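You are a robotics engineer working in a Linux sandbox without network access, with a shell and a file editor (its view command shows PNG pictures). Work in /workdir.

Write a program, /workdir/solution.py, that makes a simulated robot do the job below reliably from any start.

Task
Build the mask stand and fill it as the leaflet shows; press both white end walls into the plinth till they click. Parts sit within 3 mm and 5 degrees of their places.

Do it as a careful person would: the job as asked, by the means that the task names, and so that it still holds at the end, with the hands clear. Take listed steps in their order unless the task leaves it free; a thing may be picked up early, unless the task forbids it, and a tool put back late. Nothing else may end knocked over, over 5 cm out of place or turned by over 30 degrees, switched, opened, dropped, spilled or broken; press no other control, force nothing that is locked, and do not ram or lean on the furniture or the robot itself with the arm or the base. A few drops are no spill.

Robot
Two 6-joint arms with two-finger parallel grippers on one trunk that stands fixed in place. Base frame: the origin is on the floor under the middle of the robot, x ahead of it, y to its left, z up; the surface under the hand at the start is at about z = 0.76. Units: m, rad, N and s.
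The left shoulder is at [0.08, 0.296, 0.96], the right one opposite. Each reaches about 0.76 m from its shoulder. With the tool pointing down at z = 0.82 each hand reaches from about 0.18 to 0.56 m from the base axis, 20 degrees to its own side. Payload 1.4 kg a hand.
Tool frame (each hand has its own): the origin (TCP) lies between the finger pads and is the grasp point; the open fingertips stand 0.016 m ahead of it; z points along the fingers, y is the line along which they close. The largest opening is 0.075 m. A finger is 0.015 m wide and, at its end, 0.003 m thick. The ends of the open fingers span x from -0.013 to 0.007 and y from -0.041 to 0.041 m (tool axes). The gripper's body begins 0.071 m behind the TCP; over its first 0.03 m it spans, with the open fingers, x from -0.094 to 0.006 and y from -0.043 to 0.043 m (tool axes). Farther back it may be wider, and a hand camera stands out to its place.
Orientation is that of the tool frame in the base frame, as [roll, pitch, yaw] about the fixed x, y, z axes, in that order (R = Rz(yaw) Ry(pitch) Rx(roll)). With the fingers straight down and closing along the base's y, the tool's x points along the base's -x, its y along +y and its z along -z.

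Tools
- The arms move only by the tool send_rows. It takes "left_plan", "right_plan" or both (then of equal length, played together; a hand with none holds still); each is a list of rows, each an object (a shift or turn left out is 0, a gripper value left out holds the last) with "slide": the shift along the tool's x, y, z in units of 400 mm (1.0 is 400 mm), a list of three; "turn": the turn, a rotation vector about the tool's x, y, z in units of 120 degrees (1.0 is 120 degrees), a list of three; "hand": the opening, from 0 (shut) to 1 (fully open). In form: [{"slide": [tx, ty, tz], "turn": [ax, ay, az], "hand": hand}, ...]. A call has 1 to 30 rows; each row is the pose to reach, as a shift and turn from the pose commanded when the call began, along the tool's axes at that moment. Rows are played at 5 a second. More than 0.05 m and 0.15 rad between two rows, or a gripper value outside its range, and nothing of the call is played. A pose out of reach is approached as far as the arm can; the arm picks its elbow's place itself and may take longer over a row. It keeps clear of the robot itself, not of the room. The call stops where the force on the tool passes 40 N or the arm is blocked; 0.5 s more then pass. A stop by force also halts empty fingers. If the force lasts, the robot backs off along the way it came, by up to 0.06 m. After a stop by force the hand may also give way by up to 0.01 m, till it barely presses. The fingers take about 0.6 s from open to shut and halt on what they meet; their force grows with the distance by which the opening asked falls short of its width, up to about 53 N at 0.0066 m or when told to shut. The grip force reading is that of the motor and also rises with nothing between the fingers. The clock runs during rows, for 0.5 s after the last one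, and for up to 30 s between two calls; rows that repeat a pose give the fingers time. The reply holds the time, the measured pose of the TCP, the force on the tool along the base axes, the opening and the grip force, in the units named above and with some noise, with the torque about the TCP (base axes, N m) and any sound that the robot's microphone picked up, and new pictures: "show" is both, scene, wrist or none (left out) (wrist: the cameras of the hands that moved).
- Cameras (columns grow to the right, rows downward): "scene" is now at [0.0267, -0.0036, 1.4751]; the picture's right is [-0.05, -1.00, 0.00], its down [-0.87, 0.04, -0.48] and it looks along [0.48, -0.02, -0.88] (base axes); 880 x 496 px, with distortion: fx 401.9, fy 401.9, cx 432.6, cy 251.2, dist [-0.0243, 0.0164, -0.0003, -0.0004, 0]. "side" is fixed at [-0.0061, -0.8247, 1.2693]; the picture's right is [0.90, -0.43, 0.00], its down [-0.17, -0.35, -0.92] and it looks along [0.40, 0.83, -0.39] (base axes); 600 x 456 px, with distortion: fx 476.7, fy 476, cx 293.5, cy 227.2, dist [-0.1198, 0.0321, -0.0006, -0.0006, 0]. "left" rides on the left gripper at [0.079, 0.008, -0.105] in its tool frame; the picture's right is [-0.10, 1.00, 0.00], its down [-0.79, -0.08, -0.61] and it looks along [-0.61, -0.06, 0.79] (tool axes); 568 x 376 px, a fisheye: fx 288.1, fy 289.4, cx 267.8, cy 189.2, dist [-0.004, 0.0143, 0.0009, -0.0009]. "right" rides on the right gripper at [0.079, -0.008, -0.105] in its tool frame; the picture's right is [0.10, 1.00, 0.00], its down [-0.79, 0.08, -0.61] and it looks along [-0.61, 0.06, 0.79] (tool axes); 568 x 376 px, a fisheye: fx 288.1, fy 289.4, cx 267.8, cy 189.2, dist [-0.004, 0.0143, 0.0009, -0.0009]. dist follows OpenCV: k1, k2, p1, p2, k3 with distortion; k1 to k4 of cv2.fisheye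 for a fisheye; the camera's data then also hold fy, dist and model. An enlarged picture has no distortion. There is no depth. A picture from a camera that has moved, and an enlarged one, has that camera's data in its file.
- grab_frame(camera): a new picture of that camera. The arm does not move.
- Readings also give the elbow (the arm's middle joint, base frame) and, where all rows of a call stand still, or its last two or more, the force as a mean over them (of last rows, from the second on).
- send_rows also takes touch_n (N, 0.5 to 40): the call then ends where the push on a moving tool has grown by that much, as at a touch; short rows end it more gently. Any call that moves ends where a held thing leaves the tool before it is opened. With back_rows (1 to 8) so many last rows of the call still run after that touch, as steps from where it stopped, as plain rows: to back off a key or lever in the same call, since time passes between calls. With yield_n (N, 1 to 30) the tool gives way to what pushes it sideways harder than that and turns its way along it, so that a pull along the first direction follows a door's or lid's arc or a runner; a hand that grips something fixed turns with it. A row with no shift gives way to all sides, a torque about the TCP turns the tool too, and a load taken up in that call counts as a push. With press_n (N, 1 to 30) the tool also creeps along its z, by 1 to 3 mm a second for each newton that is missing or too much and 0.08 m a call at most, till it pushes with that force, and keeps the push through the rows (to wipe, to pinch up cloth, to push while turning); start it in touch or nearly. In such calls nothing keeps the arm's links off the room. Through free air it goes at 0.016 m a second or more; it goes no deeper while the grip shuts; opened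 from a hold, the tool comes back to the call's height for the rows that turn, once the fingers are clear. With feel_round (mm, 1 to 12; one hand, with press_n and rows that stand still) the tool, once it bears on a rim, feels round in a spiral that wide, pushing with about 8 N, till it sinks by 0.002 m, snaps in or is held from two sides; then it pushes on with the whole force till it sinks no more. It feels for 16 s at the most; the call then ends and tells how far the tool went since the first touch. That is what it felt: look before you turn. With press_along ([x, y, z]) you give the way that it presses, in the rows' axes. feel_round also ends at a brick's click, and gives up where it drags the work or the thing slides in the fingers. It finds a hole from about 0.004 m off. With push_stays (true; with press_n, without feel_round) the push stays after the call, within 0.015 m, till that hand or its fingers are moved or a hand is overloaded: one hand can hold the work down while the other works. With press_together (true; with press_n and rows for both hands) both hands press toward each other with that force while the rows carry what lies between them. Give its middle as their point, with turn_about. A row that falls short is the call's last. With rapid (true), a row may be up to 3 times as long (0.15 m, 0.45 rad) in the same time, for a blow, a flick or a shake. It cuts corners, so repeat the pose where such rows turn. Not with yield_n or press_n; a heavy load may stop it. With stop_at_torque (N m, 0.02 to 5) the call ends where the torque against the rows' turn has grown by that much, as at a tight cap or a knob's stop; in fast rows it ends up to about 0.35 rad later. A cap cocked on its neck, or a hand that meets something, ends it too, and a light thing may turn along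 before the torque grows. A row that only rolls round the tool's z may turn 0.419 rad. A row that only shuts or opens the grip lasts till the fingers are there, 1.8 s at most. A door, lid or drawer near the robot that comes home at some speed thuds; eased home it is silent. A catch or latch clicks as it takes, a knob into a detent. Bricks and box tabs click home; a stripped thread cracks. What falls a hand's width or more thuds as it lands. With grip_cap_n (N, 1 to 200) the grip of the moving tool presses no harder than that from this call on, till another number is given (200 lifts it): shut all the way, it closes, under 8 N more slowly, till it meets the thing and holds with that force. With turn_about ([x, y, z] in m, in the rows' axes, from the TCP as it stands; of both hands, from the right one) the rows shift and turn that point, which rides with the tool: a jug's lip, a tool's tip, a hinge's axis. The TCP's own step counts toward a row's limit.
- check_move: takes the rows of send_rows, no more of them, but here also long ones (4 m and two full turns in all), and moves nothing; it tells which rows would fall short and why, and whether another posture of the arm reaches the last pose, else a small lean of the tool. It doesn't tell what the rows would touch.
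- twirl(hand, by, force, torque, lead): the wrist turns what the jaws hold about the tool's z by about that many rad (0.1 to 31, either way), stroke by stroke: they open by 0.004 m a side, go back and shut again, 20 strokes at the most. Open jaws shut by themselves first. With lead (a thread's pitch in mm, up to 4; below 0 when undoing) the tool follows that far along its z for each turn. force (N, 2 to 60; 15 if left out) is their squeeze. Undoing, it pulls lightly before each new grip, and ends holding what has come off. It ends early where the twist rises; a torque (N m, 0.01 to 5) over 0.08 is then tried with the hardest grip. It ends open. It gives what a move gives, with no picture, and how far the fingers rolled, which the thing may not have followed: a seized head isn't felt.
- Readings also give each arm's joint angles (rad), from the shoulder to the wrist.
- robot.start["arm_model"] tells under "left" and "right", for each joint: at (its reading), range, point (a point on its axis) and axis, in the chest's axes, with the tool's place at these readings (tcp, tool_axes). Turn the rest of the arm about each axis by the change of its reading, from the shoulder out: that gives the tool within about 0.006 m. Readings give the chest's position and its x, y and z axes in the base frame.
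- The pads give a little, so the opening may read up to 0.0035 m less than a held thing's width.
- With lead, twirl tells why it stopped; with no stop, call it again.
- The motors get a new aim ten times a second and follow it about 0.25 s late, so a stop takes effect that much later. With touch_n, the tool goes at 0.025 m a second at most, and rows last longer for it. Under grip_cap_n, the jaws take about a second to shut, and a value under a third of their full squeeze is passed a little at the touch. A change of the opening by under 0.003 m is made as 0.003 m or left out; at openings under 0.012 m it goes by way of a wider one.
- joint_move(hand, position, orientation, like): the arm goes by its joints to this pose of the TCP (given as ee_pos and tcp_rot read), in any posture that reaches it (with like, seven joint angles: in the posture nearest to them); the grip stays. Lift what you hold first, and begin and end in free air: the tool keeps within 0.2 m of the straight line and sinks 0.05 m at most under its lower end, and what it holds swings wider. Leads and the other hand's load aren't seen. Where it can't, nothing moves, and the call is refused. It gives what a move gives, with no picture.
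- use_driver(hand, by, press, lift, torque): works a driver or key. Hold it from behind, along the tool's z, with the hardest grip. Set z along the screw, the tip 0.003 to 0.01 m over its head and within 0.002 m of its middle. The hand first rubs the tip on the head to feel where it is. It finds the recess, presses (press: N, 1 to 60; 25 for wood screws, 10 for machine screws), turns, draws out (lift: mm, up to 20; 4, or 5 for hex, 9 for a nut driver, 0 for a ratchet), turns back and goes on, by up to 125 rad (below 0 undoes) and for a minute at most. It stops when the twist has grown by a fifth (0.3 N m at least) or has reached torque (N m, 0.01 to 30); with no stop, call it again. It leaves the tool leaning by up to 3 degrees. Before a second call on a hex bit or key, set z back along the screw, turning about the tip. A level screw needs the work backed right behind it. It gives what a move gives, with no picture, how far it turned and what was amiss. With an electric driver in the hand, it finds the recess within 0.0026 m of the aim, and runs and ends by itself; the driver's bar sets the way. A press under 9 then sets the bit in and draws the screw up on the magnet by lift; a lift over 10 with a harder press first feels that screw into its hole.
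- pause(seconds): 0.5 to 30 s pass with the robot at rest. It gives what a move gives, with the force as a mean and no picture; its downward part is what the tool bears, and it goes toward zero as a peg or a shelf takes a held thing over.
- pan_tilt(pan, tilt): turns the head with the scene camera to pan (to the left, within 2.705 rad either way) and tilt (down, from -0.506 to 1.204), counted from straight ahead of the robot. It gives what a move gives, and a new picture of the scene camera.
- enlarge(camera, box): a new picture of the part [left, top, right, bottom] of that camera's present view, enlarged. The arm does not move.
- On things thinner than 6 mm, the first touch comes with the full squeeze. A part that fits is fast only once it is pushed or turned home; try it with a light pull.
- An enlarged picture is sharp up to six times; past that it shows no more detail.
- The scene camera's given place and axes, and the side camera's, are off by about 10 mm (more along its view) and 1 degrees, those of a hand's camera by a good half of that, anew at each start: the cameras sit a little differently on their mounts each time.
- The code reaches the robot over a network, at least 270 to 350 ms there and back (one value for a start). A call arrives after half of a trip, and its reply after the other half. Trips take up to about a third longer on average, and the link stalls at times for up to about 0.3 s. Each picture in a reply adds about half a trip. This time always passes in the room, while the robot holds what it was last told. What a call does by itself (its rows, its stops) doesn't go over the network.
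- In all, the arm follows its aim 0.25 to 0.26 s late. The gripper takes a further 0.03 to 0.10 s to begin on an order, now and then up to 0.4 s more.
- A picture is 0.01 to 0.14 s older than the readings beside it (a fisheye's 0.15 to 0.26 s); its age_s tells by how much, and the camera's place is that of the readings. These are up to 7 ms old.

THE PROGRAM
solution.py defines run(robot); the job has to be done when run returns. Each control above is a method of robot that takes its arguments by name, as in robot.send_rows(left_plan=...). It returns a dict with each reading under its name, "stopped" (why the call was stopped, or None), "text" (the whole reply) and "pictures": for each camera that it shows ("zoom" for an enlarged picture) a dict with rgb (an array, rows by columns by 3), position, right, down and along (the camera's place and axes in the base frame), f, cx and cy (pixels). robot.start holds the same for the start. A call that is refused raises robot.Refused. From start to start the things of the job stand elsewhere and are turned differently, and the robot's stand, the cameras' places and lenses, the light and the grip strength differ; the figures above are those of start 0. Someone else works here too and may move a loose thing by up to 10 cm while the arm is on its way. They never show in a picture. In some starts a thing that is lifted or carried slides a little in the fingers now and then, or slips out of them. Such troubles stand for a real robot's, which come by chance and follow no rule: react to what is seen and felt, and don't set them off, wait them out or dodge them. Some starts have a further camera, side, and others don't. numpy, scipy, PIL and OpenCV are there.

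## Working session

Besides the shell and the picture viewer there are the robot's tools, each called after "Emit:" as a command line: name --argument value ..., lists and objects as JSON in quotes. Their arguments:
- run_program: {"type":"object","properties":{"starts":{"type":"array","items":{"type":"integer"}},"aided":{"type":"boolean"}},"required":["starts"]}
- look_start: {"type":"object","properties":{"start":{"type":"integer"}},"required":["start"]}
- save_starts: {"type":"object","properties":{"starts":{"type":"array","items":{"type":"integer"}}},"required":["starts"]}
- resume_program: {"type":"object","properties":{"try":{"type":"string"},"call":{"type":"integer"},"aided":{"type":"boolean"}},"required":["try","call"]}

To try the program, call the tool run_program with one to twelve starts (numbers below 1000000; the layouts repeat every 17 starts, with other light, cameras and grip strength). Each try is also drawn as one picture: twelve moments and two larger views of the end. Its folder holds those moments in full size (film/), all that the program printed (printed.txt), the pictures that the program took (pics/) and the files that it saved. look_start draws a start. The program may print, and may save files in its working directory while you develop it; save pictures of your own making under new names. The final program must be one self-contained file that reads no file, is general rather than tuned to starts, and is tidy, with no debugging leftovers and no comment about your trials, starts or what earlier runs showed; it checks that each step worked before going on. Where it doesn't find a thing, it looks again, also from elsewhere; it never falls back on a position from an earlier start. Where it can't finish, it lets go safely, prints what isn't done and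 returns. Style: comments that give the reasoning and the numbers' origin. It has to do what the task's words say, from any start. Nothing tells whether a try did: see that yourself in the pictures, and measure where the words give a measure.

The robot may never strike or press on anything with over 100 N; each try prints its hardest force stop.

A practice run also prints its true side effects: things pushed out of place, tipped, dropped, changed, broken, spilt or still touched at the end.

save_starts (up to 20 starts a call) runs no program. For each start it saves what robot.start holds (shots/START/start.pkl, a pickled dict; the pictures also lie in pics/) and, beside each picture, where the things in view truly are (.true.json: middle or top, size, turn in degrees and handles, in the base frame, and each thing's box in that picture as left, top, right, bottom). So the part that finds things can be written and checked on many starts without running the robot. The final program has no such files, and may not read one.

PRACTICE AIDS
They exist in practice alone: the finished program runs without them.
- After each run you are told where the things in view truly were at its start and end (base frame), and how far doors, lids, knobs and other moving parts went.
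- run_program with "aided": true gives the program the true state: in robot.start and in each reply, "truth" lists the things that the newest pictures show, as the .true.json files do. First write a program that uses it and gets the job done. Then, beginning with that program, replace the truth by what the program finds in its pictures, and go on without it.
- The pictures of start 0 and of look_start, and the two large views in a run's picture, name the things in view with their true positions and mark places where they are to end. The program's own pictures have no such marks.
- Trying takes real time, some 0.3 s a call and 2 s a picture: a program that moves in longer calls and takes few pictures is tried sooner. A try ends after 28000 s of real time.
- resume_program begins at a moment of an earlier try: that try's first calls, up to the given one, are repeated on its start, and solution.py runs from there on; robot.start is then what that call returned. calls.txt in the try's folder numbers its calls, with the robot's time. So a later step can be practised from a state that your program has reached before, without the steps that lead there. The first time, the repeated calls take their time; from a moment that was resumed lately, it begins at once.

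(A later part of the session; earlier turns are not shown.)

```bash
cd /workdir; cat src/40_vision.py src/80_grips.py
```

```text
# ----------------------------------------------------- fitting to pictures

class Body:
    """A thing or a camera with a pose T in the room. It may ride on another."""

    landmark = True  # whether a camera may take its bearings from it

    def __init__(self, name, shape=None, T=None):
        self.name, self.shape = name, shape
        self.carrier, self.local = None, T

    @property
    def T(self):
        if self.carrier is None or self.local is None:
            return self.local
        return None if self.carrier.T is None else self.carrier.T @ self.local

    @T.setter
    def T(self, T):
        alone = self.carrier is None or T is None
        self.local = T if alone else inverse(self.carrier.T) @ T

    def ride_on(self, carrier):
        T, self.carrier = self.T, carrier
        self.T = T

    def mover(self, free):
        """The free body that this one moves with, if any."""
        return self if self in free else self.carrier if self.carrier in free else None


def set_poses(bodies, poses):
    """Carriers first, so that their riders end up where they are told."""
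    for body, T in sorted(zip(bodies, poses), key=lambda pair: bool(pair[0].carrier)):
        body.T = T


def camera_pose(picture):
    axes = np.stack([picture[k] for k in ("right", "down", "along")], 1)
    return pose(Rotation.from_matrix(axes).as_matrix(), picture["position"])


def framing(lens, T, points, margin):
    """The box that holds some points, and so many pixels round them, in the
    picture of a camera at a pose. It is at least a sixth of the picture."""
    size = shape = np.array(lens["rgb"].shape[1::-1])
    local = apply(inverse(T), points)
    radius = np.arctan2(np.linalg.norm(local[:, :2], axis=1), local[:, 2])
    if lens.get("model") == "fisheye":
        shape = size.min()  # its enlargements are square
    else:
        radius = np.tan(radius) * (1 + lens["dist"][0] * np.tan(radius) ** 2)
    pixels = lens["f"] * radius[:, None] * unit(local[:, :2]) + [lens["cx"], lens["cy"]]
    span = np.ptp(pixels, axis=0) + 2 * margin
    half = shape * np.clip(max(span / shape), 1 / 6, 1) / 2
    middle = np.clip((pixels.max(0) + pixels.min(0)) / 2, half, size - half)
    return np.r_[middle - half, middle + half].round().astype(int).tolist()


class View:
    """An enlarged (so undistorted) picture and the camera that took it."""

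    def __init__(self, picture, camera):
        self.camera = camera
        self.f = picture["f"]
        # cx and cy count from the picture's corner, arrays from pixel centres.
        self.centre = np.array([picture["cx"], picture["cy"]]) - 0.5
        self.rgb = np.asarray(picture["rgb"], np.float32)
        self.size = np.array(self.rgb.shape[1::-1])
        smooth = cv2.GaussianBlur(self.rgb, (0, 0), 1.0)
        self.slopes = [cv2.Sobel(smooth, -1, *d, scale=1 / 8)
                       for d in ((1, 0), (0, 1))]
        # Most of a picture is plain, so the median slope is its grain.
        self.grain = np.median(np.linalg.norm(self.slopes[0], axis=2)) + 0.1
        self.blockers = None  # Boxes of the robot's parts that are in the way

    def project(self, points):
        local = apply(inverse(self.camera.T), points)
        depth = np.maximum(local[..., 2:], 1e-3)
        return self.f * local[..., :2] / depth + self.centre, local[..., 2]

    def holds(self, pixels, border=3):
        return ((pixels > border) & (pixels < self.size - 1 - border)).all(-1)

    def hidden(self, points, solids):
        eye = self.camera.T[:3, 3]
        hidden = np.zeros(len(points), bool)
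        if self.blockers:
            hidden = self.blockers.crossed(points, eye) > 0
        for shape, T in solids:
            back = inverse(T)
            hidden[~hidden] = shape.hides(apply(back, points[~hidden]),
                                          apply(back, eye))
        return hidden


def read_pixels(image, pixels):
    grid = np.asarray(pixels, np.float32)
    flat = grid.reshape(-1, 2)
    spare = -len(flat) % 256  # remap takes maps under 32768 rows only
    flat = np.pad(flat, ((0, spare), (0, 0))).reshape(-1, 256, 2)
    got = cv2.remap(image, flat, None, cv2.INTER_LINEAR,
                    borderMode=cv2.BORDER_REPLICATE)
    got = got.reshape(flat.shape[0] * 256, -1)[:grid.size // 2]
    return got.reshape(grid.shape[:-1] + image.shape[2:])


class Marks:
    """The points of one body's edges that one view should show."""

    PITCH = 6  # pixels between the points used

    def __init__(self, view, body, solids):
        self.view, self.body = view, body
        shape, T = body.shape, body.T
        eye = apply(inverse(T), view.camera.T[:3, 3])
        local, out, facing, rim = shape.outline(eye)
        points = apply(T, local)
        pixels, depth = view.project(points)
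        run = view.project(apply(T, local + shape.along * shape.SPACING))[0]
        run -= pixels
        keep = (facing & (depth > 0.03) & view.holds(pixels)
                & (shape.rank < np.linalg.norm(run, axis=1) / self.PITCH))
        lifted = apply(T, shape.points[keep] + out[keep] * 0.2 * MM)
        keep[keep] = ~view.hidden(lifted, solids)
        self.index, self.rim = np.flatnonzero(keep), rim[keep]
        self.points, self.pixels = points[keep], pixels[keep]
        self.normals = unit(run[keep])[:, ::-1] * [1, -1]
        # Pixels that each point moves across its edge for a metre's shift.
        off = (self.pixels - view.centre) / view.f
        slope = np.c_[self.normals, -np.sum(self.normals * off, 1)]
        self.gain = slope @ view.camera.T[:3, :3].T * view.f / depth[keep, None]

    def __len__(self):
        return len(self.points)

    def jacobian(self, free):
        J = np.zeros((len(self), 6 * len(free)))
        for body, sign in ((self.body.mover(free), 1), (self.view.camera, -1)):
            if body in free:
                k = 6 * free.index(body)
                arm = self.points - body.T[:3, 3]
                J[:, k:k + 6] += sign * np.c_[self.gain, np.cross(arm, self.gain)]
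        return J

    def edges(self, reach, most=8):
        """Offsets and strengths (0 to 1) of the picture's edges that run
        past each point, within so many pixels."""
        steps = np.arange(-reach - 1, reach + 2)
        n = self.normals[:, None]
        across = np.zeros((len(self), len(steps), 3), np.float32)
        along = across.copy()
        for side in (-2, 0, 2):
            where = (self.pixels[:, None] + n * steps[:, None]
                     + side * n[..., ::-1] * [1, -1])
            gx, gy = (read_pixels(s, where) for s in self.view.slopes)
            across += (gx * n[..., :1] + gy * n[..., 1:]) / 3
            along += (gx * n[..., 1:] - gy * n[..., :1]) / 3
        size = np.linalg.norm(across, axis=2)
        before, here, after = size[:, :-2], size[:, 1:-1], size[:, 2:]
        clear = (here - 2 * np.linalg.norm(along, axis=2)[:, 1:-1]
                 - 1.2 * self.view.grain)
        clear = np.maximum(clear, 0) * (here >= before) * (here > after)
        strength = clear / (clear + 2.0)
        curve = np.minimum(before - 2 * here + after, -1e-6)
        offset = steps[1:-1] + np.clip((before - after) / (2 * curve), -1, 1)
        best = np.argsort(-strength, 1)[:, :most]
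        pad = ((0, 0), (0, most - best.shape[1]))
        return (np.pad(np.take_along_axis(offset, best, 1), pad),
                np.pad(np.take_along_axis(strength, best, 1), pad))


class Prior:
    """A body is expected at a pose, in the room or relative to an anchor,
    give or take so many millimetres and degrees. These are counted along and
    about its own axes, or those of a frame that rides with it."""

    def __init__(self, body, T, mm, deg, anchor=None, about=at()):
        self.body, self.T, self.anchor, self.about = body, T, anchor, about
        self.spread = np.r_[np.ones(3) * mm * MM, np.ones(3) * deg * DEG]

    def rows(self, free):
        wanted = (self.T if self.anchor is None else self.anchor.T @ self.T) @ self.about
        scale = np.kron(np.eye(2), wanted[:3, :3].T) / self.spread[:, None]
        J = np.zeros((6, 6 * len(free)))
        for body, sign in ((self.body, 1), (self.anchor, -1)):
            if body in free:
                k = 6 * free.index(body)
                lever = np.eye(6)
                lever[:3, 3:] = np.cross(wanted[:3, 3] - body.T[:3, 3], np.eye(3))
                J[:, k:k + 6] += sign * scale @ lever
        return J, scale @ gap(wanted, self.body.T @ self.about)


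EDGE_NOISE = 1.0  # pixels; neighbouring points err alike, so it is generous
STRAY = 0.25      # an edge this weak and right on the spot counts for half


def match(offsets, strengths, moved, blur):
    """For each point, where its edge lies and how sure that is."""
    near = strengths * np.exp(-0.5 * ((offsets - moved[..., None]) / blur) ** 2)
    total = near.sum(-1) + 1e-9
    return (near * offsets).sum(-1) / total, total / (total + STRAY)


def fit_once(marks, free, priors, reach, tries, rng):
    """One linearised fit. Edges are matched softly, first widely and then
    narrowly, from several guesses at once; the best match is taken."""
    J = np.vstack([m.jacobian(free) for m in marks])
    P, miss = (np.concatenate(a) for a in zip(*(p.rows(free) for p in priors)))
    held, pull = P.T @ P, -P.T @ miss
    loose = np.linalg.inv(held)
    if reach is None:
        wander = np.sqrt(np.sum(J @ loose * J, 1))
        reach = int(np.clip(2.5 * np.percentile(wander, 80), 4, 60))
    offsets, strengths = (np.vstack(a) for a in
                          zip(*(m.edges(reach) for m in marks)))
    steps = rng.multivariate_normal(loose @ pull, loose, tries,
                                    method="cholesky")
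    steps[0] = 0
    first = reach / (3 if tries == 1 else 5)
    for blur in np.geomspace(max(first, 1.2), 0.8, 10):
        aim, sure = match(offsets, strengths, steps @ J.T, blur)
        weight = sure / max(EDGE_NOISE, blur) ** 2
        H = (J.T * weight[:, None]) @ J + held
        steps = np.linalg.solve(H, ((weight * aim) @ J + pull)[..., None])[..., 0]
    sure = match(offsets, strengths, steps @ J.T, 1.0)[1]
    cost = np.sum((steps @ P.T + miss) ** 2, 1)
    best = np.argmax(sure.sum(1) - 1.5 * cost)
    set_poses(free, [nudged(body.T, step)
                     for body, step in zip(free, steps[best].reshape(-1, 6))])
    return np.split(sure[best], np.cumsum([len(m) for m in marks])[:-1]), H[best]


class Fit:
    """Moves the free bodies till the edges of the seen ones match the views.
    All of the solids can hide edges."""

    def __init__(self, views, seen, solids, free, priors, tries=24):
        rng = np.random.default_rng(0)
        self.views, self.marks, self.sure, self.free, self.H = views, [], [], free, None
        rounds = [(None, tries), (6, 1), (3, 1)] if tries else [(4, 1), (3, 1)]
        for reach, count in rounds:
            placed = [(b.shape, b.T) for b in solids]
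            marks = [Marks(v, b, placed) for v in views for b in seen
                     if b.mover(free) or v.camera in free and b.landmark]
            self.marks = [m for m in marks if len(m)]
            if not self.marks:
                self.sure = []
                return
            self.sure, self.H = fit_once(self.marks, free, priors, reach,
                                         count, rng)

    def support(self, body=None, view=None, ends=False):
        """How many points should show, and which share found their edge. If
        asked, only those count whose edges run across the body's length."""
        sure = [s[m.body.shape.along[m.index, 1] == 0] if ends else s
                for m, s in zip(self.marks, self.sure)
                if body in (None, m.body) and view in (None, m.view)]
        found = np.concatenate(sure + [[]]) > 0.4
        return len(found), found.sum() / max(len(found), 1)

    def shows(self, body, least=0.5):
        """A part that has been slid along itself still matches most of its
        outline, so its ends are judged on their own."""
        count, share = self.support(body)
        at_ends, matched = self.support(body, ends=True)
        return count >= 25 and share >= least and (at_ends < 15 or matched > 0.4)

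    def agreement(self):
        """The mean of the views' shares. One with few points is undecided."""
        each = [self.support(view=view) for view in self.views]
        return np.mean([(n * share + 20) / (n + 40) for n, share in each])


# ------------------------------------------------------------------- grips

REACH_MARGIN = 0.09  # rad; the sag and the tremor need about half of it
WALL_TILT = 11 * DEG  # a wall goes into its slot leaning towards the robot
# A finger seen from the side, in millimetres along the tool's x and z.
FINGER_SIDE = np.vstack([np.linspace(a, b, 20) for a, b in pairwise(
    [(7, 0, -12), (7, 0, 16), (-4, 0, 16), (-13, 0, 7), (-20, 0, -12)])]) * MM

# Ways to hold a part: the hand's poses in the part's frame and what each of
# them costs, the part's width between the fingers, and the most play that
# these can have on either side.
Grips = namedtuple("Grips", "holds costs width play")


def face_grips(shape, edges, depths, pitch, slants):
    """Grips on a part's two faces over some of its edges (0 is the top, 180
    the foot), so many millimetres deep and apart. The hand may slant within
    the part's plane."""
    holds, costs = [], []
    for edge in edges:
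        frame = at(*shape.middle) @ spin(X, edge * DEG)
        _, long, high = abs(frame[:3, :3]) @ shape.size / 2 / MM
        end = (round(long) - 15) // pitch * pitch
        for y, depth, slant, side in product(range(-end, end + 1, pitch), depths,
                                             slants, (-90, 90)):
            if depth < 2 * high - 20:
                holds.append(frame @ at(0, y * MM, (high - depth) * MM)
                             @ spin(X, slant * DEG) @ spin(Z, side * DEG) @ DOWN)
                costs.append((slant / 45) ** 2 + (y / 60) ** 2 + ((depth - 18) / 25) ** 2)
    holds, costs = np.array(holds), np.array(costs)
    hand = Boxes.riding(holds, np.vstack([HAND_BODY, HAND_CAMERA]))
    clear = hand.clearance(Boxes.riding(at(), shape.bounds), 0.01) > 5 * MM
    return Grips(holds[clear], costs[clear], shape.size[0], 0.012)


def flat_grips(part):
    """Pinches on the edges of a part that lies flat, with the fingertips 1 mm
    above its underside: across its height, or with one finger in a notch."""
    shape, thick = part.shape, part.shape.size[0]
    down = -np.sign(part.T[2, 0]) * X
    # Each pinch: its spots (y, z in mm), its axis, width and play, and the way
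    # along z to the floor of its notch, which the finger stops 2 mm short of.
    pinches = [([(y, shape.middle[2] / MM) for y in range(-75, 76, 15)],
                Z, shape.size[2], 0.008, 0)]
    if shape is RAIL:
        pinches.append(([(-111.8, 9), (111.8, 9)], Y, 12.4 * MM, 5 * MM, 1))
    if shape is WALL:
        pinches.append(([(-31.3, 122), (31.3, 122)], Y, 49.4 * MM, 4 * MM, -1))
    for spots, axis, width, play, inward in pinches:
        holds, costs = [], []
        for (y, z), side, slant in product(spots, (-1, 1), range(-60, 61, 2)):
            R = np.c_[np.cross(side * axis, down), side * axis, down] @ turn(Y * slant * DEG)
            finger = FINGER_SIDE @ R.T
            depths = finger @ down
            touching = finger[depths > depths.max() - thick]
            aside = (inward * (touching[:, 2] * inward).max() * Z if inward
                     else touching[:, 1].mean() * Y)
            holds.append(pose(R, np.array([0, y, z]) * MM - aside
                              + down * (thick / 2 - MM - depths.max())))
            # A thin part swings in the fingers unless it is held near its middle.
            costs.append((slant / 45) ** 2 + abs(y) * MM / (5 * thick))
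        if width < Arm.WIDEST:
            yield Grips(np.array(holds), np.array(costs), width,
                        min(play, (Arm.WIDEST - width) / 2))


def awkwardness(arm, hands, opening, obstacles, least_gap=1.5 * MM, margin=REACH_MARGIN):
    """A cost for each pose of the hand, which grows as it nears the arm's
    limits or an obstacle, and is infinite where it comes too near."""
    spare = arm.spare(hands)
    cost = np.full(len(hands), np.inf)
    can = np.flatnonzero(spare > margin)
    for some in np.array_split(can, len(can) // 200 + 1):
        if len(some):
            room = arm.boxes(hands[some], opening).clearance(obstacles, 0.02) / MM
            tight = np.where(room > 1, 4 / np.maximum(room, 1), 5 - room)
            cost[some] = np.where(room * MM > least_gap, 0.07 / spare[some] + tight, np.inf)
    return cost


def roomiest_opening(hand, width, obstacles, play=0.012):
    """The opening at which the fingers keep farthest both from the part
    between them and from all round it. (Under 12 mm they open wider first.)"""
    plays = np.minimum(np.array([4, 6, 8, 10, 12]) * MM, play)
    openings = np.clip(width + 2 * plays, 0.014, Arm.WIDEST)
    rooms = [Boxes.riding(hand, finger_boxes(opening)).clearance(obstacles)[0]
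             for opening in openings]
    return openings[np.argmax(np.minimum(plays, rooms))]


def way_out(arm, hand, opening, obstacles, far):
    """A pose from which the fingers can come in straight, and to which they
    can leave: back along the tool, straight up, or something in between. At
    the end of the arm's reach, a shorter way has to do."""
    for share in (1, 0.7, 0.45):
        ends = [shifted(hand, share * far * unit(up * Z - (1 - up) * hand[:3, 2]))
                for up in (0, 0.35, 0.7, 1)]
        costs = [awkwardness(arm, np.array(line(hand, end, 0.01, 1)), opening,
                             obstacles, -1, 0.04).sum() for end in ends]
        if min(costs) < np.inf:
            break
    return ends[np.argmin(costs)]


def leaning(holds, degrees):
    """The same grips with the hand leaning across the part's plane."""
    closings = spin(Y, degrees * DEG) @ holds
    closings[..., :3, 3] = holds[..., :3, 3]
    return closings


def tipped(part, degrees):
    """The pose of a standing part once it is tipped onto an edge of its foot."""
    return part.T @ turned_about(np.sign(degrees) * part.shape.high[0] * X, Y, degrees * DEG)


class Plan:
    """What it costs either hand to take a part, to pass it on and to place
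    it. Where one hand takes it well and the other places it well, or where
    it has to be taken by its edges, it goes from hand to hand."""

    HANDOVER = 2.0  # about what a grip at a slant of 60 degrees costs

    def __init__(self, bench, part, failures=0):
        self.bench, self.part, self.failures = bench, part, failures
        self.obstacles = {arm: bench.obstacles(arm, [part], parked=True) for arm in bench.arms}
        # Where the hand doesn't fit between the walls, a panel may be let go a
        # little early: it is deep in its grooves by then, and slides home.
        self.places = list(product([part.place] + [part.place @ HALF_TURN] * part.either_way,
                                   (0, 0.015, 0.03) if part in bench.panels else (0,)))
        self.fine = face_grips(part.shape, [0], (-1, 4, 12, 22, 35), 15, range(-70, 71, 10))
        self.coarse = face_grips(part.shape, [0], (12, 22, 35), 30, range(-60, 61, 20))
        self.between = face_grips(part.shape, (0, 90, 180, 270), [22], 30, range(-40, 41, 20))

    def summed(self, arm, stops, **limits):
        """Half the awkwardness of each grip over some stops of the hand."""
        costs = np.zeros(len(stops[0][0]))
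        for hands, opening in stops:
            can = np.isfinite(costs)
            if can.any():
                costs[can] += awkwardness(arm, hands[can], opening,
                                          self.obstacles[arm], **limits) / 2
        return costs

    def placing(self, arm, holds, **limits):
        """The cost of each grip for each way that the part may be placed."""
        part = self.part
        midway = (at(z=part.entry) @ spin(Y, -WALL_TILT) if part in self.bench.walls
                  else at(z=part.entry / 2))
        return np.array([drop / 0.025 + self.summed(arm, [
            (self.bench.plinth.T @ stop @ place @ holds, part.shape.size[0] + 0.006)
            for stop in (at(z=drop), midway, at(z=part.entry + 0.02))], **limits)
            for place, drop in self.places])

    def taking(self, arm, grips, lean=0, lift=0.0):
        hands = at(z=lift) @ self.part.T @ leaning(grips.holds, lean)
        # Inside the stand the fingers have little room to open.
        play = min(grips.play, 0.004 if self.bench.on_plinth(self.part) else 0.008)
        lifted = at(z=lift + 0.025) @ tipped(self.part, lean) @ grips.holds
        costs = self.summed(arm, [(hands, grips.width + 2 * play), (lifted, grips.width)],
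                            least_gap=-MM if lift else 1.5 * MM)
        if lean:
            # The more the hand leans, the deeper the far finger has to get hold.
            room = self.part.shape.high[1:] - abs(grips.holds[:, 1:3, 3])
            costs[(room < np.array([25, 0.85 * abs(lean)]) * MM).any(1)] = np.inf
        # After failures, chance has a say, so that the same grip isn't tried for ever.
        return costs + (lean / 15) ** 2 + self.bench.rng.random(len(hands)) * self.failures / 2

    @cached_property
    def finishing(self):
        return {arm: self.fine.costs + self.placing(arm, self.fine.holds).min(0)
                for arm in self.bench.arms}

    def passing(self, hold, width, options):
        """The cost of going on by each of the other hand's options (grips and
        their costs), next to a hand that holds the part so."""
        holds, costs = options
        there = Boxes.riding(hold, hand_boxes(width + 0.016))
        room = np.minimum(*(Boxes.riding(holds @ at(z=-back), hand_boxes(
            self.fine.width + 0.024)).clearance(there) for back in (0, 0.05)))
        return self.HANDOVER + costs + np.where(room > 0.015, 0.01 / room.clip(0.015), np.inf)

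    @cached_property
    def options(self):
        """For each arm, grips in which it may be handed the part, and the cost
        from there on: first those to hand it back from, then those to place it."""
        last, options = {}, {}
        for arm, costs in self.finishing.items():
            best = np.argsort(costs)[:120]
            last[arm] = self.fine.holds[best], costs[best]
        for arm, (holds, costs) in last.items():
            back = [self.passing(hold, self.fine.width, last[self.bench.other(arm)]).min()
                    for hold in self.between.holds] + self.between.costs / 2
            options[arm] = np.vstack([self.between.holds, holds]), np.r_[back, costs]
        return options

    def first_grip(self):
        """The arm that is to take the part, the set of grips, the one to use
        and the lean of the hand as it comes. A bundle is free to rock, so a
        hand that has to lean to reach it can tip it into line."""
        part, bench = self.part, self.bench
        stands = part.T[2, 2] > 0.7
        leans = (0, -12, 12, -24, 24, -36, 36) if part in bench.bundles else (0,)
        least, choice = np.inf, None
        for arm, lean in product(bench.arms if stands else [], leans[:3]):
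            costs = self.finishing[arm] + self.taking(arm, self.fine, lean)
            if costs.min() < least:
                least, choice = costs.min(), (arm, self.fine, self.fine.holds[costs.argmin()], lean)
        for grips, arm, lean in product([self.coarse] if stands else flat_grips(part),
                                        bench.arms if least > self.HANDOVER + 1 else [], leans):
            # The floor has to be touched, so clearance is judged a bit above.
            costs = self.taking(arm, grips, lean, 0 if stands else 0.006)
            costs += grips.costs * (0.2 if stands else 0.5)
            for k in np.argsort(costs):
                if costs[k] + self.HANDOVER + 1 >= least:
                    break
                cost = costs[k] + self.passing(grips.holds[k], grips.width,
                                               self.options[bench.other(arm)]).min()
                if cost < least:
                    least, choice = cost, (arm, grips, grips.holds[k], lean)
        print("plan", part.name, "%.1f" % least)
        if not choice:
            raise Trouble(f"no hand can take the {part.name} to its place")
        return choice

    def meeting(self, giver):
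        """The other hand's grip, and a pose of the part in the free space over
        the board at which both arms have reach to spare and keep apart; or None."""
        bench, part, taker = self.bench, self.part, self.bench.other(giver)
        holds = self.options[taker][0]
        costs = self.passing(giver.grip, giver.width, self.options[taker])
        poses = np.tile(np.eye(4), (30000, 1, 1))
        poses[:, :3, :3] = Rotation.random(len(poses), random_state=bench.rng).as_matrix()
        poses[:, :3, 3] = bench.rng.uniform((0.3, -0.15, 0.98), (0.5, 0.15, 1.1), (len(poses), 3))
        poses = poses @ at(*-part.shape.middle)
        for k in np.argsort(costs)[:min(12, np.isfinite(costs).sum())]:
            hands = [(arm, poses @ grip @ at(z=-back)) for back in (0, 0.065)
                     for arm, grip in ((giver, giver.grip), (taker, holds[k]))]
            spare = np.min([arm.spare(T) for arm, T in hands], 0)
            # Hands that point down keep the board in their cameras' view.
            ease = np.where(spare > 0.2, 0.3 / spare.clip(0.2), np.inf) + sum(
                T[:, 2, 2] for _, T in hands[:2])
            for n in np.argsort(ease)[:min(400, np.isfinite(ease).sum())]:
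                boxes = [arm.boxes(T[n], 0.05) for arm, T in hands]
                boxes.append(Boxes.riding(poses[n], part.shape.bounds))
                if (Boxes.join(boxes).clearance(self.obstacles[giver])[0] > 0.03
                        and taker.gap_to([T[n] for _, T in hands[1::2]],
                                         giver, hands[0][1][n], 0.05) > 0.012):
                    return holds[k], poses[n]
        return None
```

```bash
cd /workdir; cat src/60_arm.py src/35_parts.py src/30_shapes.py; cat dev/shim.py dev/x4.py dev/ev.sh
```

```text
# ---------------------------------------------------------------- the arms

class Trouble(Exception):
    """A step did not work out."""


class Listener:
    """The robot's controls, with an ear for the walls' catches: each takes
    with a snap and springs with a pop."""

    def __init__(self, robot):
        self.controls, self.start = robot, robot.start
        self.sounds = []  # those since the list was last cleared
        self.latched = 0  # how many catches hold

    def call(self, control, **arguments):
        try:
            reply = getattr(self.controls, control)(**arguments)
        except self.controls.Refused as refusal:
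            raise Trouble(f"{control} was refused ({refusal})") from refusal
        for sound in re.findall("snap|pop", " ".join(re.findall("heard: (.*)", reply["text"]))):
            self.sounds.append(sound)
            self.latched = np.clip(self.latched + (1 if sound == "snap" else -1), 0, 2)
        return reply


class Calibration:
    """Where the hand truly is, given its readings.

    The readings err by millimetres and degrees. The hand's camera shows the
    true pose; a shift of the base, offsets of the joints and a shift of the
    tool are fitted to all that it has shown.
    """

    SPREAD = np.r_[np.array([12, 12, 3]) * MM, np.array([0.3, 0.3, 1]) * DEG,
                   np.array([1, 1, 1, 2, 2, 3]) * DEG,
                   np.ones(3) * 2 * MM, np.ones(3) * 1.5 * DEG]
    NOISE = np.r_[np.ones(3) * 1.5 * MM, np.ones(3) * 0.35 * DEG]

    def __init__(self, chain):
        self.chain = chain
        self.held, self.pull = np.diag(self.SPREAD ** -2), np.zeros(18)
        self.base, self.offsets, self.tool = np.eye(4), np.zeros(6), np.eye(4)

    def hands(self, q):
        return self.base @ self.chain.forward(q + self.offsets) @ self.tool

    def solve(self, hands):
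        """As Chain.solve, for true poses of the hand."""
        q, links = self.chain.solve(inverse(self.base) @ hands
                                    @ inverse(self.tool))
        return q - self.offsets, apply(self.base, links)

    def slopes(self, q):
        T = self.chain.forward(q)[0]
        base = np.eye(6)
        base[:3, 3:] = np.cross(T[:3, 3], np.eye(3))
        return np.c_[base, self.chain.jacobian(q), np.kron(np.eye(2), T[:3, :3])]

    def learn(self, q, hand):
        A = self.slopes(q) / self.NOISE[:, None]
        known = np.linalg.solve(self.held, self.pull)
        miss = gap(self.hands(q)[0], hand) / self.NOISE
        self.held += A.T @ A
        self.pull += A.T @ (miss + A @ known)
        base, self.offsets, tool = np.linalg.solve(self.held, self.pull).reshape(3, 6)
        self.base, self.tool = nudged(np.eye(4), base), nudged(np.eye(4), tool)

    def doubt(self, q):
        """How many millimetres and degrees the estimate may be off."""
        A = self.slopes(q)
        spread = np.sqrt(np.diag(A @ np.linalg.solve(self.held, A.T))
                         + self.NOISE ** 2)
        return spread[:3].max() / MM, spread[3:].max() / DEG


class Arm:
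    """One arm, moved by true poses of its hand."""

    # Friction lets each joint rest this far (rad) either side of its aim. A
    # tremor of twice that, fading out, leaves the tool within half a
    # millimetre. Shoulder and elbow swing against each other to keep it small.
    TREMOR = np.array([4.5, 12, -10.5, 13, 9, 8]) * 1e-3
    FADE = np.linspace(2.4, 0.8, 10)
    STIFFNESS = np.array([80.0, 80, 80, 10, 10, 10])  # N m per rad
    WIDEST = 75 * MM

    def __init__(self, robot, side):
        self.robot, self.side = robot, side
        start = robot.start
        chest = pose(np.array(start["chest axes"]).T, start["chest position"])
        self.chain = Chain(start["arm_model"][side], chest)
        self.calibration = Calibration(self.chain)
        self.note(start)
        self.given_mount = inverse(self.read) @ camera_pose(start["pictures"][side])
        self.mount, self.mount_match = self.given_mount, 0.0
        self.camera = Body(side + " camera")
        self.order = self.read      # the pose last commanded
        self.adrift = True          # ... which is only a guess at times
        self.sag = np.zeros(6)      # aim less reading of the joints, at rest
        self.leftover = np.zeros(6)  # what the calibration misses just here
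        self.load = self.grip = None  # the held part, and the hand in its frame
        self.width = 0.0            # of the part, between the fingers
        self.play_room = 0.0        # how far each finger may open from it

    def note(self, reply):
        self.reply = reply
        angles = Rotation.from_euler("xyz", reply[self.side + "_tcp_rot"])
        self.read = pose(angles.as_matrix(), reply[self.side + "_ee_pos"])
        self.q = self.chain.solve(self.read)[0][0]
        self.opening = reply[self.side + "_gripper_width"]

    @property
    def hand(self):
        return nudged(self.calibration.hands(self.q)[0], self.leftover)

    def holds(self):
        """Whether the fingers stand as far apart as the load is wide there.
        The pads give by up to 3.5 mm."""
        return max(self.width - 5 * MM, 0.4 * MM) < self.opening < self.width + 4 * MM

    def saw_hand_at(self, hand, surely):
        if surely:
            self.calibration.learn(self.q, hand)
        self.leftover = gap(self.calibration.hands(self.q)[0], hand)

    def joints(self, hands):
        return self.calibration.solve(nudged(hands, -self.leftover))[0]

    def spare(self, hands):
        return self.chain.spare(self.joints(hands))

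    def bend(self, force, point):
        """How far each joint, and with them a point that rides with the hand,
        yields to a force on that point. To push with a force, the joints'
        aims have to lead by just as much."""
        q = self.q + self.calibration.offsets
        J, tool = self.chain.jacobian(q), self.calibration.base @ self.chain.forward(q)[0]
        J = J[:3] + np.cross(J[3:].T, point - tool[:3, 3]).T
        turns = force @ J / self.STIFFNESS
        return turns, turns @ J.T

    def boxes(self, hands, opening, as_read=False):
        """The arm from the middle of its upper link on, at each pose of the
        hand: where it truly is, or else where its readings put it."""
        hands = np.reshape(hands, (-1, 4, 4))
        q, links = self.calibration.solve(hands)
        if as_read:
            hands = self.chain.forward(q)
            links = self.chain.solve(hands)[1]
        elbow, wrist, cross = links.transpose(1, 0, 2)
        hinge = unit(np.cross(Z, cross - self.chain.points[0]))
        # The wrist's link runs 0.0735 m down and 0.04 m back to the crossing;
        # the sideways hinge's motor sticks out 0.1 m ahead of that.
        outward = rotated(unit(wrist - cross), hinge,
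                          np.array(90 * DEG + np.arctan2(0.04, 0.0735)))
        links = (((self.chain.shoulder + elbow) / 2, elbow, 0.04),
                 (elbow, wrist, 0.036), (wrist, cross, 0.04),
                 (cross, cross + 0.07 * outward, 0.034))
        sets = [Boxes.riding(hands, hand_boxes(opening))]
        for start, end, half in links:
            along = unit(end - start)
            axes = np.stack([along, hinge, np.cross(along, hinge)], 2)
            halves = np.full(start.shape, half)
            halves[:, 0] = np.linalg.norm(end - start, axis=1) / 2 + 0.8 * half
            sets.append(Boxes((start + end)[:, None] / 2, axes[:, None],
                              halves[:, None]))
        return Boxes.join(sets)

    def gap_to(self, hands, other, there, opening):
        """The least gap to the other arm with its hand there. The robot's own
        guard goes by the readings, and stops the arms where these boxes
        overlap by about 10 mm; so that gap counts too."""
        return min(self.boxes(hands, opening, as_read).clearance(
            other.boxes(there, opening, as_read)).min() + 0.01 * as_read
            for as_read in (False, True))

    def play(self, aims, opening=None, **options):
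        """Send rows of joint aims."""
        low, high = self.chain.limits.T
        orders = []
        for T in self.chain.forward(np.clip(aims, low + 0.004, high - 0.004)):
            orders += line(([self.order] + orders)[-1], T, 0.048, 0.145)
        for first in range(0, len(orders), 30):
            rows = []
            for T in orders[first:first + 30]:
                step = inverse(self.order) @ T
                rows.append({"slide": (step[:3, 3] / 0.4).tolist(),
                             "turn": (turn_vector(step) / (120 * DEG)).tolist()})
                if opening is not None:
                    rows[-1]["hand"] = float(np.clip(opening / self.WIDEST, 0, 1))
            self.note(self.robot.call("send_rows", **{self.side + "_plan": rows}, **options))
            self.order = T
            if self.load:
                self.load.T = self.hand @ inverse(self.grip)
            if self.reply["stopped"] or "out of reach" in self.reply["text"]:
                self.order, self.adrift = self.read, True
                raise Trouble(f"the {self.side} arm was stopped: "
                              f"{self.reply['stopped'] or 'out of reach'}")

    def regain(self):
        """Make the commanded pose known again, by an order in the base frame.
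        That is refused next to the other arm; the guess has to do there."""
        q = np.clip(self.q + self.sag, *(self.chain.limits + [0.02, -0.02]).T)
        T = self.chain.forward(q)[0]
        angles = Rotation.from_matrix(T[:3, :3]).as_euler("xyz")
        with suppress(Trouble):
            self.note(self.robot.call(
                "joint_move", hand=self.side, position=T[:3, 3].tolist(),
                orientation=angles.tolist(), like=np.insert(q, 2, 0).tolist()))
            self.adrift = bool(self.reply["stopped"])
            self.order = self.read if self.adrift else T

    def follow(self, q, tremor=0.0, free=True, **options):
        """Go through joint angles, trembling on the way if asked, and settle
        at the last. If that is in free air, the sag is noted."""
        sizes = np.r_[np.full(len(q), tremor), self.FADE, 0]
        sizes *= (-1) ** np.arange(len(sizes))[::-1]
        q = np.vstack([q] + [q[-1]] * (len(self.FADE) + 1))
        self.play(q + self.sag + np.outer(sizes, self.TREMOR), **options)
        if free:
            self.sag += 0.45 * np.clip(q[-1] - self.q, -0.02, 0.02)

    def creep(self, q, start=None):
        """Go through joint angles with no tremor, which would shake what the
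        hand touches. Instead, each moving joint's aim leads by its friction.
        A hand that is pushing starts from its aim, not from where it is."""
        way = np.vstack([self.q if start is None else start, q, q[-1], q[-1]])
        lead = np.clip((way[3:] - way[:-3]) / 0.004, -1, 1) * abs(self.TREMOR)
        self.play(np.vstack([q + lead, q[-1] + lead[-1]]) + self.sag)

    def glide(self, goal, pace=0.012, **options):
        """Move the hand along a straight line, so many metres to a row."""
        hands = line(self.hand, goal, pace, pace * 4)
        if self.spare(hands).min() < -0.01:
            raise Trouble(f"the {self.side} arm can't reach that far")
        self.follow(self.joints(hands), **options)

    def set_opening(self, opening, **options):
        aim = self.chain.solve(self.order)[0]
        self.play(np.repeat(aim, 3, 0), opening, **options)


def bundle_shape(long, high):
    """A bundle has a 32 mm paper band round its middle, and white hems that
    take up 7.5 % of its faces along the top and the foot."""
    prints = []
    for side in (-1, 1):
        prints.append([(-13, 16 * side, high), (13, 16 * side, high), Z])
        for x in (-16, 16):
            prints.append([(x, 16 * side, 4), (x, 16 * side, high - 4), X * x / 16])
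            prints += [[(x, 18 * side, z), (x, (long / 2 - 4) * side, z), X * x / 16]
                       for z in (0.075 * high, 0.925 * high)]
    return Shape([block(32, long, 0, high)], radius=2, prints=prints)


# The parts, measured by fitting these models to close-ups. Each stands on its
# origin, with its thickness along x and its length along y.
SLOT_Y, SLOT_FLOOR, PLINTH_TOP = 98, 8, 22
GROOVE_X = 47
PLINTH = Shape([block(128, 232, 0, PLINTH_TOP)],
               [block(113, 15, SLOT_FLOOR, PLINTH_TOP, y=y)
                for y in (-SLOT_Y, SLOT_Y)])
WALL = Shape([block(14, 112, 0, 130)],
             [block(4, 5.2, 14, 130, x, y)
              for x in (-5, 5) for y in (-GROOVE_X, 0, GROOVE_X)]
             + [block(14, 13.2, 120, 130)])
RAIL = Shape([block(12, 236, 0, 44)],
             [block(12, 15.2, 0, 11, y=y) for y in (-SLOT_Y, SLOT_Y)])
PANELS = {colour: Shape([block(4, 189, 0, high)])
          for colour, high in (("blue", 70), ("orange", 58), ("green", 46))}
BUNDLES = {"blue": bundle_shape(175, 92), "yellow": bundle_shape(150, 85)}
# The parts board has its origin in the middle of its top. Its wooden blocks
# are the panels' rack and the holders for the walls and the rail.
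BOARD_THICK = 10.5
BOARD = Shape([block(310, 680, -BOARD_THICK, 0)])
BLOCKS = Shape(
    [(x0, x1, y - 8, y + 8, 0, 16) for y in (175, 300)
     for x0, x1 in ((-134, -117.5), (-112.5, -62.5), (-57.5, -7.5), (-2.5, 14))]
    + [(-75, -45, y0, y1, 0, 16) for y0, y1 in ((-182.5, -166.5), (-267.5, -197.5))]
    + [block(14, 16, 0, 16, x, y) for x in (88.5, 115.5) for y in (-160, -260)],
    radius=1)
TABLE_Z, TABLE_EDGE = 0.76, 0.15
BOARD_Z = TABLE_Z + BOARD_THICK * MM
# The outline of the fully open fingers, as the hand's own camera shows it.
FINGERS = Wire([[(x, side * (37.5 + y), z) for x, y, z in points]
                for side in (-1, 1) for points in (
                    ((7, 2.8, 15.2), (7, 7.5, -12), (6, 20.4, -42.4)),
                    ((6.1, 0.2, 16.2), (-4.1, 0, 15.8), (-13.5, 0.3, 6.6)))])
# The leaflet leans back on an easel; its origin is at its foot.
LEAFLET = Shape([(0, 3, -210, 210, 0, 297)])
LEAFLET_LEAN = 24.4 * DEG


# ----------------------------------------------------------------- shapes

def crossed_boxes(boxes, points, eye):
    """The slab test: at which share of the way from each point to the eye
    does the line last leave a box? 0 where it crosses none."""
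    with np.errstate(divide="ignore", invalid="ignore"):
        t = (boxes[:, :, None] - points[:, None]) / (eye - points)[:, None]
    enter, leave = t.min(1).max(2), t.max(1).min(2)
    return np.where((enter < leave) & (enter < 1), leave, 0).max(0, initial=0)


class Shape:
    """A solid made of boxes less box-shaped cuts, with points on its edges.

    Boxes are (x0, x1, y0, y1, z0, z1) in millimetres. Edges are rounded with
    the radius given, which moves their place in a picture a little. Prints
    are straight borders of colour: two ends and the normal of their face.
    """

    SPACING = 1.5 * MM

    def __init__(self, solids, cuts=(), radius=0.5, prints=()):
        self.radius = radius * MM
        every = np.array(list(solids) + list(cuts), float).reshape(-1, 3, 2)
< truncated lines 321-339 >
...f.points, self.along, self.face_a, self.face_b, convex = np.split(
            np.array(rows), [3, 6, 9, 12], 1)
        self.convex = convex[:, 0] > 0
        # An evenly spread number for each point, to thin the points out by.
        self.rank = (np.arange(len(rows)) * 0.618034) % 1

    @staticmethod
    def _merge(full, grid):
        """Cover the filled cells with few boxes, for ray tests."""
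        boxes, todo = [], full.copy()
        while todo.any():
            low = np.argwhere(todo)[0]
            high = low + 1
            for a in np.argsort(full.shape):
                while high[a] < full.shape[a]:
                    more = high + np.eye(3, dtype=int)[a]
                    if not full[tuple(map(slice, low, more))].all():
                        break
                    high = more
            todo[tuple(map(slice, low, high))] = False
            boxes.append([[g[i] for g, i in zip(grid, end)]
                          for end in (low, high)])
        return np.array(boxes)

    def _sample_edges(self, full, grid):
        """An edge runs where one or three of four cells round it are full."""
        rows = []
        for a in range(3):
            b, c = (a + 1) % 3, (a + 2) % 3
            cells = np.pad(full.transpose(a, b, c), 1).astype(int)
            for j, k in np.ndindex(len(grid[b]), len(grid[c])):
                round_it = cells[:, j:j + 2, k:k + 2].reshape(-1, 4)
                kind = round_it @ [1, 2, 4, 8]
                ends = np.flatnonzero(np.diff(kind))
                for i, stop in zip(ends, ends[1:]):
                    four = round_it[i + 1]
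                    if four.sum() not in (1, 3):
                        continue
                    convex = four.sum() == 1
                    odd = np.argmax(four == convex)
                    sign = -1 if convex else 1
                    sides = (sign * (2 * (odd // 2) - 1) * np.eye(3)[b],
                             sign * (2 * (odd % 2) - 1) * np.eye(3)[c])
                    first = grid[a][i] + self.radius + 0.5 * MM
                    last = grid[a][stop] - self.radius - 0.5 * MM
                    count = max(1, int((last - first) / self.SPACING))
                    for t in (np.arange(count) + 0.5) / count:
                        p = np.zeros(3)
                        p[[a, b, c]] = (first + t * (last - first),
                                        grid[b][j], grid[c][k])
                        rows.append(np.r_[p, np.eye(3)[a], *sides, convex])
        return rows

    def outline(self, eye):
        """Where the rounded edges appear from an eye in the shape's frame,
        which of them face it, and which of those bound the silhouette."""
        ray = unit(eye - self.points)
        a = np.sum(ray * self.face_a, 1)
        b = np.sum(ray * self.face_b, 1)
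        out = unit(self.face_a + self.face_b)
        # A face seen almost edge-on is too thin to show both of its edges.
        rim = self.convex & (np.minimum(a, b) < 0.02)
        facing = np.where(self.convex, np.maximum(a, b) > 0.02,
                          np.minimum(a, b) > 0.1)
        if self.radius >= 2 * MM:  # so round an edge is sharp only in outline
            facing &= rim | ~self.convex
        across = unit(np.cross(ray, self.along))
        across *= np.sign(np.sum(across * out, 1))[:, None]
        bulge = np.where(rim[:, None], across, out) - self.face_a - self.face_b
        points = self.points + self.radius * self.convex[:, None] * bulge
        return points, out, facing, rim

    def hides(self, points, eye):
        """Whether the solid lies between an eye and each of the points."""
        return crossed_boxes(self.boxes, points[None], eye[None, None]) > 0

    def distance(self, points):
        """Distance of points from the solid; below 0 inside one of its boxes."""
        d = np.maximum(self.boxes[:, 0, None] - points,
                       points - self.boxes[:, 1, None])
        outside = np.linalg.norm(np.maximum(d, 0), axis=2)
        return (outside + np.minimum(d.max(2), 0)).min(0)


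class Wire(Shape):
    """Lines (in millimetres) that show from wherever the camera is."""

    def __init__(self, lines):
        rows = [np.r_[p, unit(b - a)] for points in np.array(lines) * MM
                for a, b in zip(points, points[1:])
                for p in np.linspace(a, b, 12)[1:-1]]
        self.points, self.along = np.split(np.array(rows), 2, 1)
        self.rank = np.zeros(len(rows))

    def outline(self, eye):
        every = np.ones(len(self.points), bool)
        return self.points, 0 * self.points, every, every


def block(thick, long, z0, z1, x=0.0, y=0.0):
    return (x - thick / 2, x + thick / 2, y - long / 2, y + long / 2, z0, z1)
"""Development harness: recorder, checkpoints, overlays."""
import sys; sys.path.insert(0,'/workdir/dev')
import lib; lib.load()
from lib import *
import layouts
np.set_printoptions(precision=2,suppress=True,linewidth=200)
class Rec:
    def __init__(s,robot,n=0): s._r=robot; s.start=robot.start; s.Refused=robot.Refused; s.n=n; s.last=robot.start; s.truth=None
    def __getattr__(s,name):
        if name.startswith('_'): raise AttributeError(name)
        def f(**kw):
            s.n+=1; r=getattr(s._r,name)(**kw); s.last=r if 'time' in r else s.last
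            if r.get('truth'): s.truth=r['truth']
            for l in r['text'].split('\n'):
                if any(w in l.lower() for w in('sound','click','thud','stopped','slid','heard')): print(f'  [{s.n}] {l[:200]}')
            return r
        return f
class P(pickle.Pickler):
    def persistent_id(s,o): return 'robot' if isinstance(o,Rec) else None
def save(bench,name):
    with open(f'cp_{name}.pkl','wb') as f: P(f).dump((bench,bench.robot.controls.n))
    print('checkpoint',name,'call',bench.robot.controls.n)
def restore(path,rec=None):
    if rec is None:
        class R: start=pickle.load(open('/workdir/shots/0/start.pkl','rb')); Refused=Exception
        rec=Rec(R())
    class U(pickle.Unpickler):
        def persistent_load(s,i): return rec
    b,n=U(open(path,'rb')).load()
    rec.n=n
    if not hasattr(b.robot,'sounds'):
        h=b.robot.heard; b.robot.sounds=['pop']*(h['pop']>b.pops); b.robot.latched=h['snap']-h['pop']
        for w in b.walls: w.click_force=w.click_force or np.inf
    for t in [b.board,b.blocks,b.plinth,b.leaflet]+b.parts:
        w=t.name.split(); t.shape={'board':BOARD,'blocks':BLOCKS,'plinth':PLINTH,'leaflet':LEAFLET,'wall':WALL,'rail':RAIL,'panel':PANELS.get(w[0]),'bundle':BUNDLES.get(w[0])}[w[-1]]
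    for t in [b.board,b.blocks,b.plinth,b.leaflet]+b.parts: t.__dict__.setdefault('refuted',[])
    b.search_order=b.panels+b.walls+b.bundles+[b.rail]
    return b
def fmt(g): return '[%s | %s]'%(' '.join('%.1f'%x for x in g[:3]/MM),' '.join('%.1f'%x for x in g[3:]/DEG))
def overlay(fit,name):
    ims=[]
    for v in dict.fromkeys(m.view for m in fit.marks):
        im=np.ascontiguousarray(v.rgb.astype(np.uint8))
        for m,s in zip(fit.marks,fit.sure):
            if m.view is v:
                for p,k in zip(m.pixels,s): cv2.circle(im,tuple((p*16).astype(int)),13,(0,255,0) if k>.4 else (255,0,0),-1,cv2.LINE_AA,4)
        ims.append(im)
    if ims:
        h=max(i.shape[0] for i in ims); Image.fromarray(np.hstack([np.pad(i,((0,h-i.shape[0]),(0,0),(0,0))) for i in ims])).save(name+'.jpg',quality=88)
_look=Bench.look
def look(self,arm,*a,**k):
    before=arm.hand; g0=arm.grip; t=time.process_time(); fit=_look(self,arm,*a,**k); n=self.robot.controls.n
    overlay(fit,'o%03d'%n)
    with open('looks.txt','a') as lf: print(n,arm.side[0],'%d %.2f'%fit.support(),int(bool(arm.load)),*('%.5f'%x for x in np.r_[arm.q,(arm.camera.T@inverse(arm.mount))[:3].ravel()]),file=lf)
    sup=' '.join('%s:%d/%.2f'%(b.name.replace(' ','')[:7],*fit.support(b)) for b in fit.free if b.shape is not None)
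    extra=''
    if arm.load and fit.H is not None:
        i=6*fit.free.index(arm.load); extra=' grip'+fmt(gap(g0,arm.grip))+' sd'+fmt(np.sqrt(np.diag(np.linalg.inv(fit.H)))[i:i+6])
    sup+=' ends '+' '.join('%s:%d/%.2f'%(b.name.replace(' ','')[:7],*fit.support(b,ends=True)) for b in fit.free if b.shape is not None)
    sup+=' views '+' '.join('%d/%.2f'%fit.support(arm.load,v) for v in fit.views)
    print(f'  [{n}] look {arm.side[0]} d{fmt(gap(before,arm.hand))} all:%d/%.2f'%fit.support(),sup,extra,'%.1fs'%(time.process_time()-t))
    return fit
Bench.look=look
_shows=Fit.shows
def shows(fit,thing,*a):
    if sys._getframe(1).f_code.co_name=='size_up':
        rec=sys._getframe(1).f_locals['bench'].robot.controls; overlay(fit,'u%03d'%rec.n)
        for t in rec.truth or []:
            if t['name'].startswith(thing.name.split()[0]) and 'bundle' in t['name']: print('truth',t['tilt'],t['centre'],'mine %.1f'%np.degrees(np.arccos(thing.T[2,2])),apply(thing.T,thing.shape.middle)/MM)
    with open('shows.txt','a') as f: print(sys._getframe(1).f_code.co_name,thing.name.replace(' ','_'),'%d %.2f'%fit.support(thing),'%d %.2f'%fit.support(thing,ends=True),file=f)
    return _shows(fit,thing,*a)
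Fit.shows=shows
def traced(name):
    real=getattr(Arm,name)
    def f(self,q,*a,**k):
        q0=self.q.copy()
        try: return real(self,q,*a,**k)
        finally:
            e=gap(self.chain.forward(q[-1])[0],self.chain.forward(self.q)[0])
            with open('trace.txt','a') as t: print(self.robot.controls.n,self.side[0],name[0]+('' if k.get('free',True) else '!'),'q',self.q,'move',((q[-1]-q0)*1e3).round().astype(int),'err',((self.q-q[-1])*1e3).round().astype(int),'sag',(self.sag*1e3).round().astype(int),fmt(e),('foot '+fmt(np.r_[self.load.T[:3,3]*1,0,0,0])) if self.load else '',file=t)
    setattr(Arm,name,f)
traced('follow'); traced('creep')
def from_truth(b,start):
    L=layouts.layout(start%17)
    b.board.T=L['board']; b.blocks.local=np.eye(4); b.plinth.T=L['plinth']; b.walls[0].T=L['wall 1']; b.walls[1].T=L['wall 2']; b.rail.T=L['rail']
    for p in b.panels+b.bundles: p.T=L[p.name]
    b.leaflet.T=L['board']@at(*{0:(.255,-.06),5:(.245,-.02),12:(.245,-.04),13:(.25,.013),15:(.24,-.036),16:(.25,-.08)}.get(start%17,(.25,-.06)),-.0105)@spin(Y,LEAFLET_LEAN)
def start_no(): return int(os.getcwd().split('start')[-1].split('_')[0])
def boot(robot):
    robot=Rec(robot); b=Bench(robot); from_truth(b,start_no()); b.leaflet.T=None
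    for a in b.arms: b.park(a)
    v=b.head_view(apply(b.board.T,[[-.16,-.36,0],[-.16,.36,0],[.3,.4,.1],[.3,-.4,0]]))
    Fit([v],b.things,b.things,[b.head],[Prior(b.head,b.head.T,10,1)],200); f=Fit([v],b.things,b.things,[b.head],[Prior(b.head,b.head.T,2,.3)],50); overlay(f,'head')
    for a,y in ((b.left,.08),(b.right,-.1)):
        H=shifted(b.plinth.T@spin(Y,-25*DEG)@DOWN,[-.08,y,.19]); b.travel(a,H,.075)
        v=b.hand_view(a); m=a.mount; print('mount',b.calibrate_mount(a,v),fmt(gap(m,a.mount)))
        b.look(a,[b.plinth])
        if a is b.left: b.park(a)
    return b
def brief(n=3000):
    """keep the console short; everything goes to log.txt"""
    import builtins; f=open('log.txt','w'); real=builtins.print
    def p(*a,**k):
        real(*a,file=f,flush=True)
        if a and str(a[0]).startswith(('#','Not ')): real(*[str(x)[:90] for x in a])
    builtins.print=p
def begin(robot):
    """fresh boot, or the checkpoint named in dev/resume.txt when resumed"""
    brief()
    if robot.start['time']==0: return boot(robot)
    return restore('/workdir/runs/'+open('/workdir/dev/resume.txt').read().strip(),Rec(robot))
def full(robot):
    """the real run(), logged; a resumed try goes on from the checkpoint in dev/resume.txt"""
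    brief(); rec=Rec(robot); real=lib.survey; t0=time.time()
    def survey(b):
        save(b,'%03d'%rec.n); print('== t=%.0f'%rec.last['time'],[p.name for p in b.parts if not p.carrier][:1]); real(b)
    lib.survey=survey
    if robot.start['time']>0:
        b=restore('/workdir/runs/'+open('/workdir/dev/resume.txt').read().strip(),rec); b.panels[1].mouth=.106; lib.Bench.__init__=lambda s,r:s.__dict__.update(b.__dict__); lib.get_ready=lambda b:None
    try: lib.run(rec)
    finally: print('# end t=%.0f real=%.0f calls=%d'%(rec.last['time'],time.time()-t0,rec.n))
_follow=Bench.follow_load
def follow_load(self,arm,views,loose):
    if DUMP:
        rec=self.robot.controls
        d=dict(side=arm.side,load=arm.load.name,grip=arm.grip,mount=arm.mount,hand=arm.hand,camera=arm.camera.T,loose=loose,truth=rec.truth,
            things={t.name:(t.T,t.carrier and t.carrier.name) for t in self.things},caller=[f.name for f in __import__('traceback').extract_stack()][-7:-3],
            views=[dict(png=cv2.imencode('.png',v.rgb.astype(np.uint8))[1],f=v.f,centre=v.centre,T=v.camera.T,b=(v.blockers.middles,v.blockers.axes,np.array(v.blockers.halves))) for v in views])
        pickle.dump(d,open('d%03d.pkl'%rec.n,'wb'))
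    return _follow(self,arm,views,loose)
DUMP=True; Bench.follow_load=follow_load
import sys; sys.path.insert(0,'/workdir/dev')
import shim; from shim import *
def run(robot):
    brief(); rec=Rec(robot); b=Bench(rec); get_ready(b)
    r=b.rail
    def once(b,k):
        survey(b); save(b,'%03d'%rec.n)
        arm,grips,hold,lean=Plan(b,r,k).first_grip()
        print('hold',arm.side,hold[:3,3]/MM,(r.T@hold)[:3,2])
        take(b,r,arm,grips,hold,lean); print('held',fmt(gap(hold,arm.grip))); set_down(b,arm)
    for k in range(4):
        t=attempt(b,once,k); print('#',k,t)
        for a in b.arms:
            if a.load: attempt(b,set_down,a)
#!/bin/bash
# events of a run, on one line
for r in "$@"; do echo "--- $r"; grep -v "^[0-9]\|\] look\|^cand\|checkpoint\|^touch\|^push" /workdir/runs/$r/log.txt | python3 -c "
import sys,re
o=[]
for l in sys.stdin:
    l=' '.join(l.split())
    v=[float(x) for x in re.findall(r'-?\d[\d.]*',l)]
    if l.startswith(('dip','in ')): l='%s%.0f'%(l[0],min(v[2],v[5]) if l[0]=='d' else max(v[2],v[5]))
    if l.startswith('stage'): l='s%.0f'%((v[4]+v[7])/2)
    if l.startswith('steer'): l='^' if max(v[2],v[5])>5 else '.'
    if l.startswith('lying'): rise=v[-1]; continue
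    if l.startswith('stroker'): st='<%s r%.2f sl%.0f>'%(l[8],rise,v[-1]); continue
    if l.startswith(('start','sized','floor')): continue
    if l.startswith('end '): l=st+('SLIP' if abs(v[0])+abs(v[2])>30 else 'end')
    if l.startswith('truth'): continue
    if l.startswith('short'): l='sh%.0f(%.0f,%.0f)'%(v[0],v[1],v[4])
    if l.startswith('again'): l='P%s%s%.0f'%(l[6],l.split()[3].upper(),v[0])
    if l.startswith('handover'): l='handover'
    if l.startswith('plan'): l='plan'+l.split()[-1]
    if l=='drop 0': continue
    if l.startswith('seat'): l='S(%.1f %.1f %.1f%s)'%(*v[2:5],' !%.2f'%v[1] if v[1]<.75 else '')
    l=l.replace('heard: ','').replace('; the commanded pose is now the measured one','').replace('== t=','\n ').replace(\"'\",'')
    l=re.sub(r'^\[\d+\] (snap|pop)',r'\1',l)
    if 'trouble' in l and 'was stopped' in l: continue
    o.append(l)
print(' '.join(o))" | cut -c1-${W:-400}; done
```

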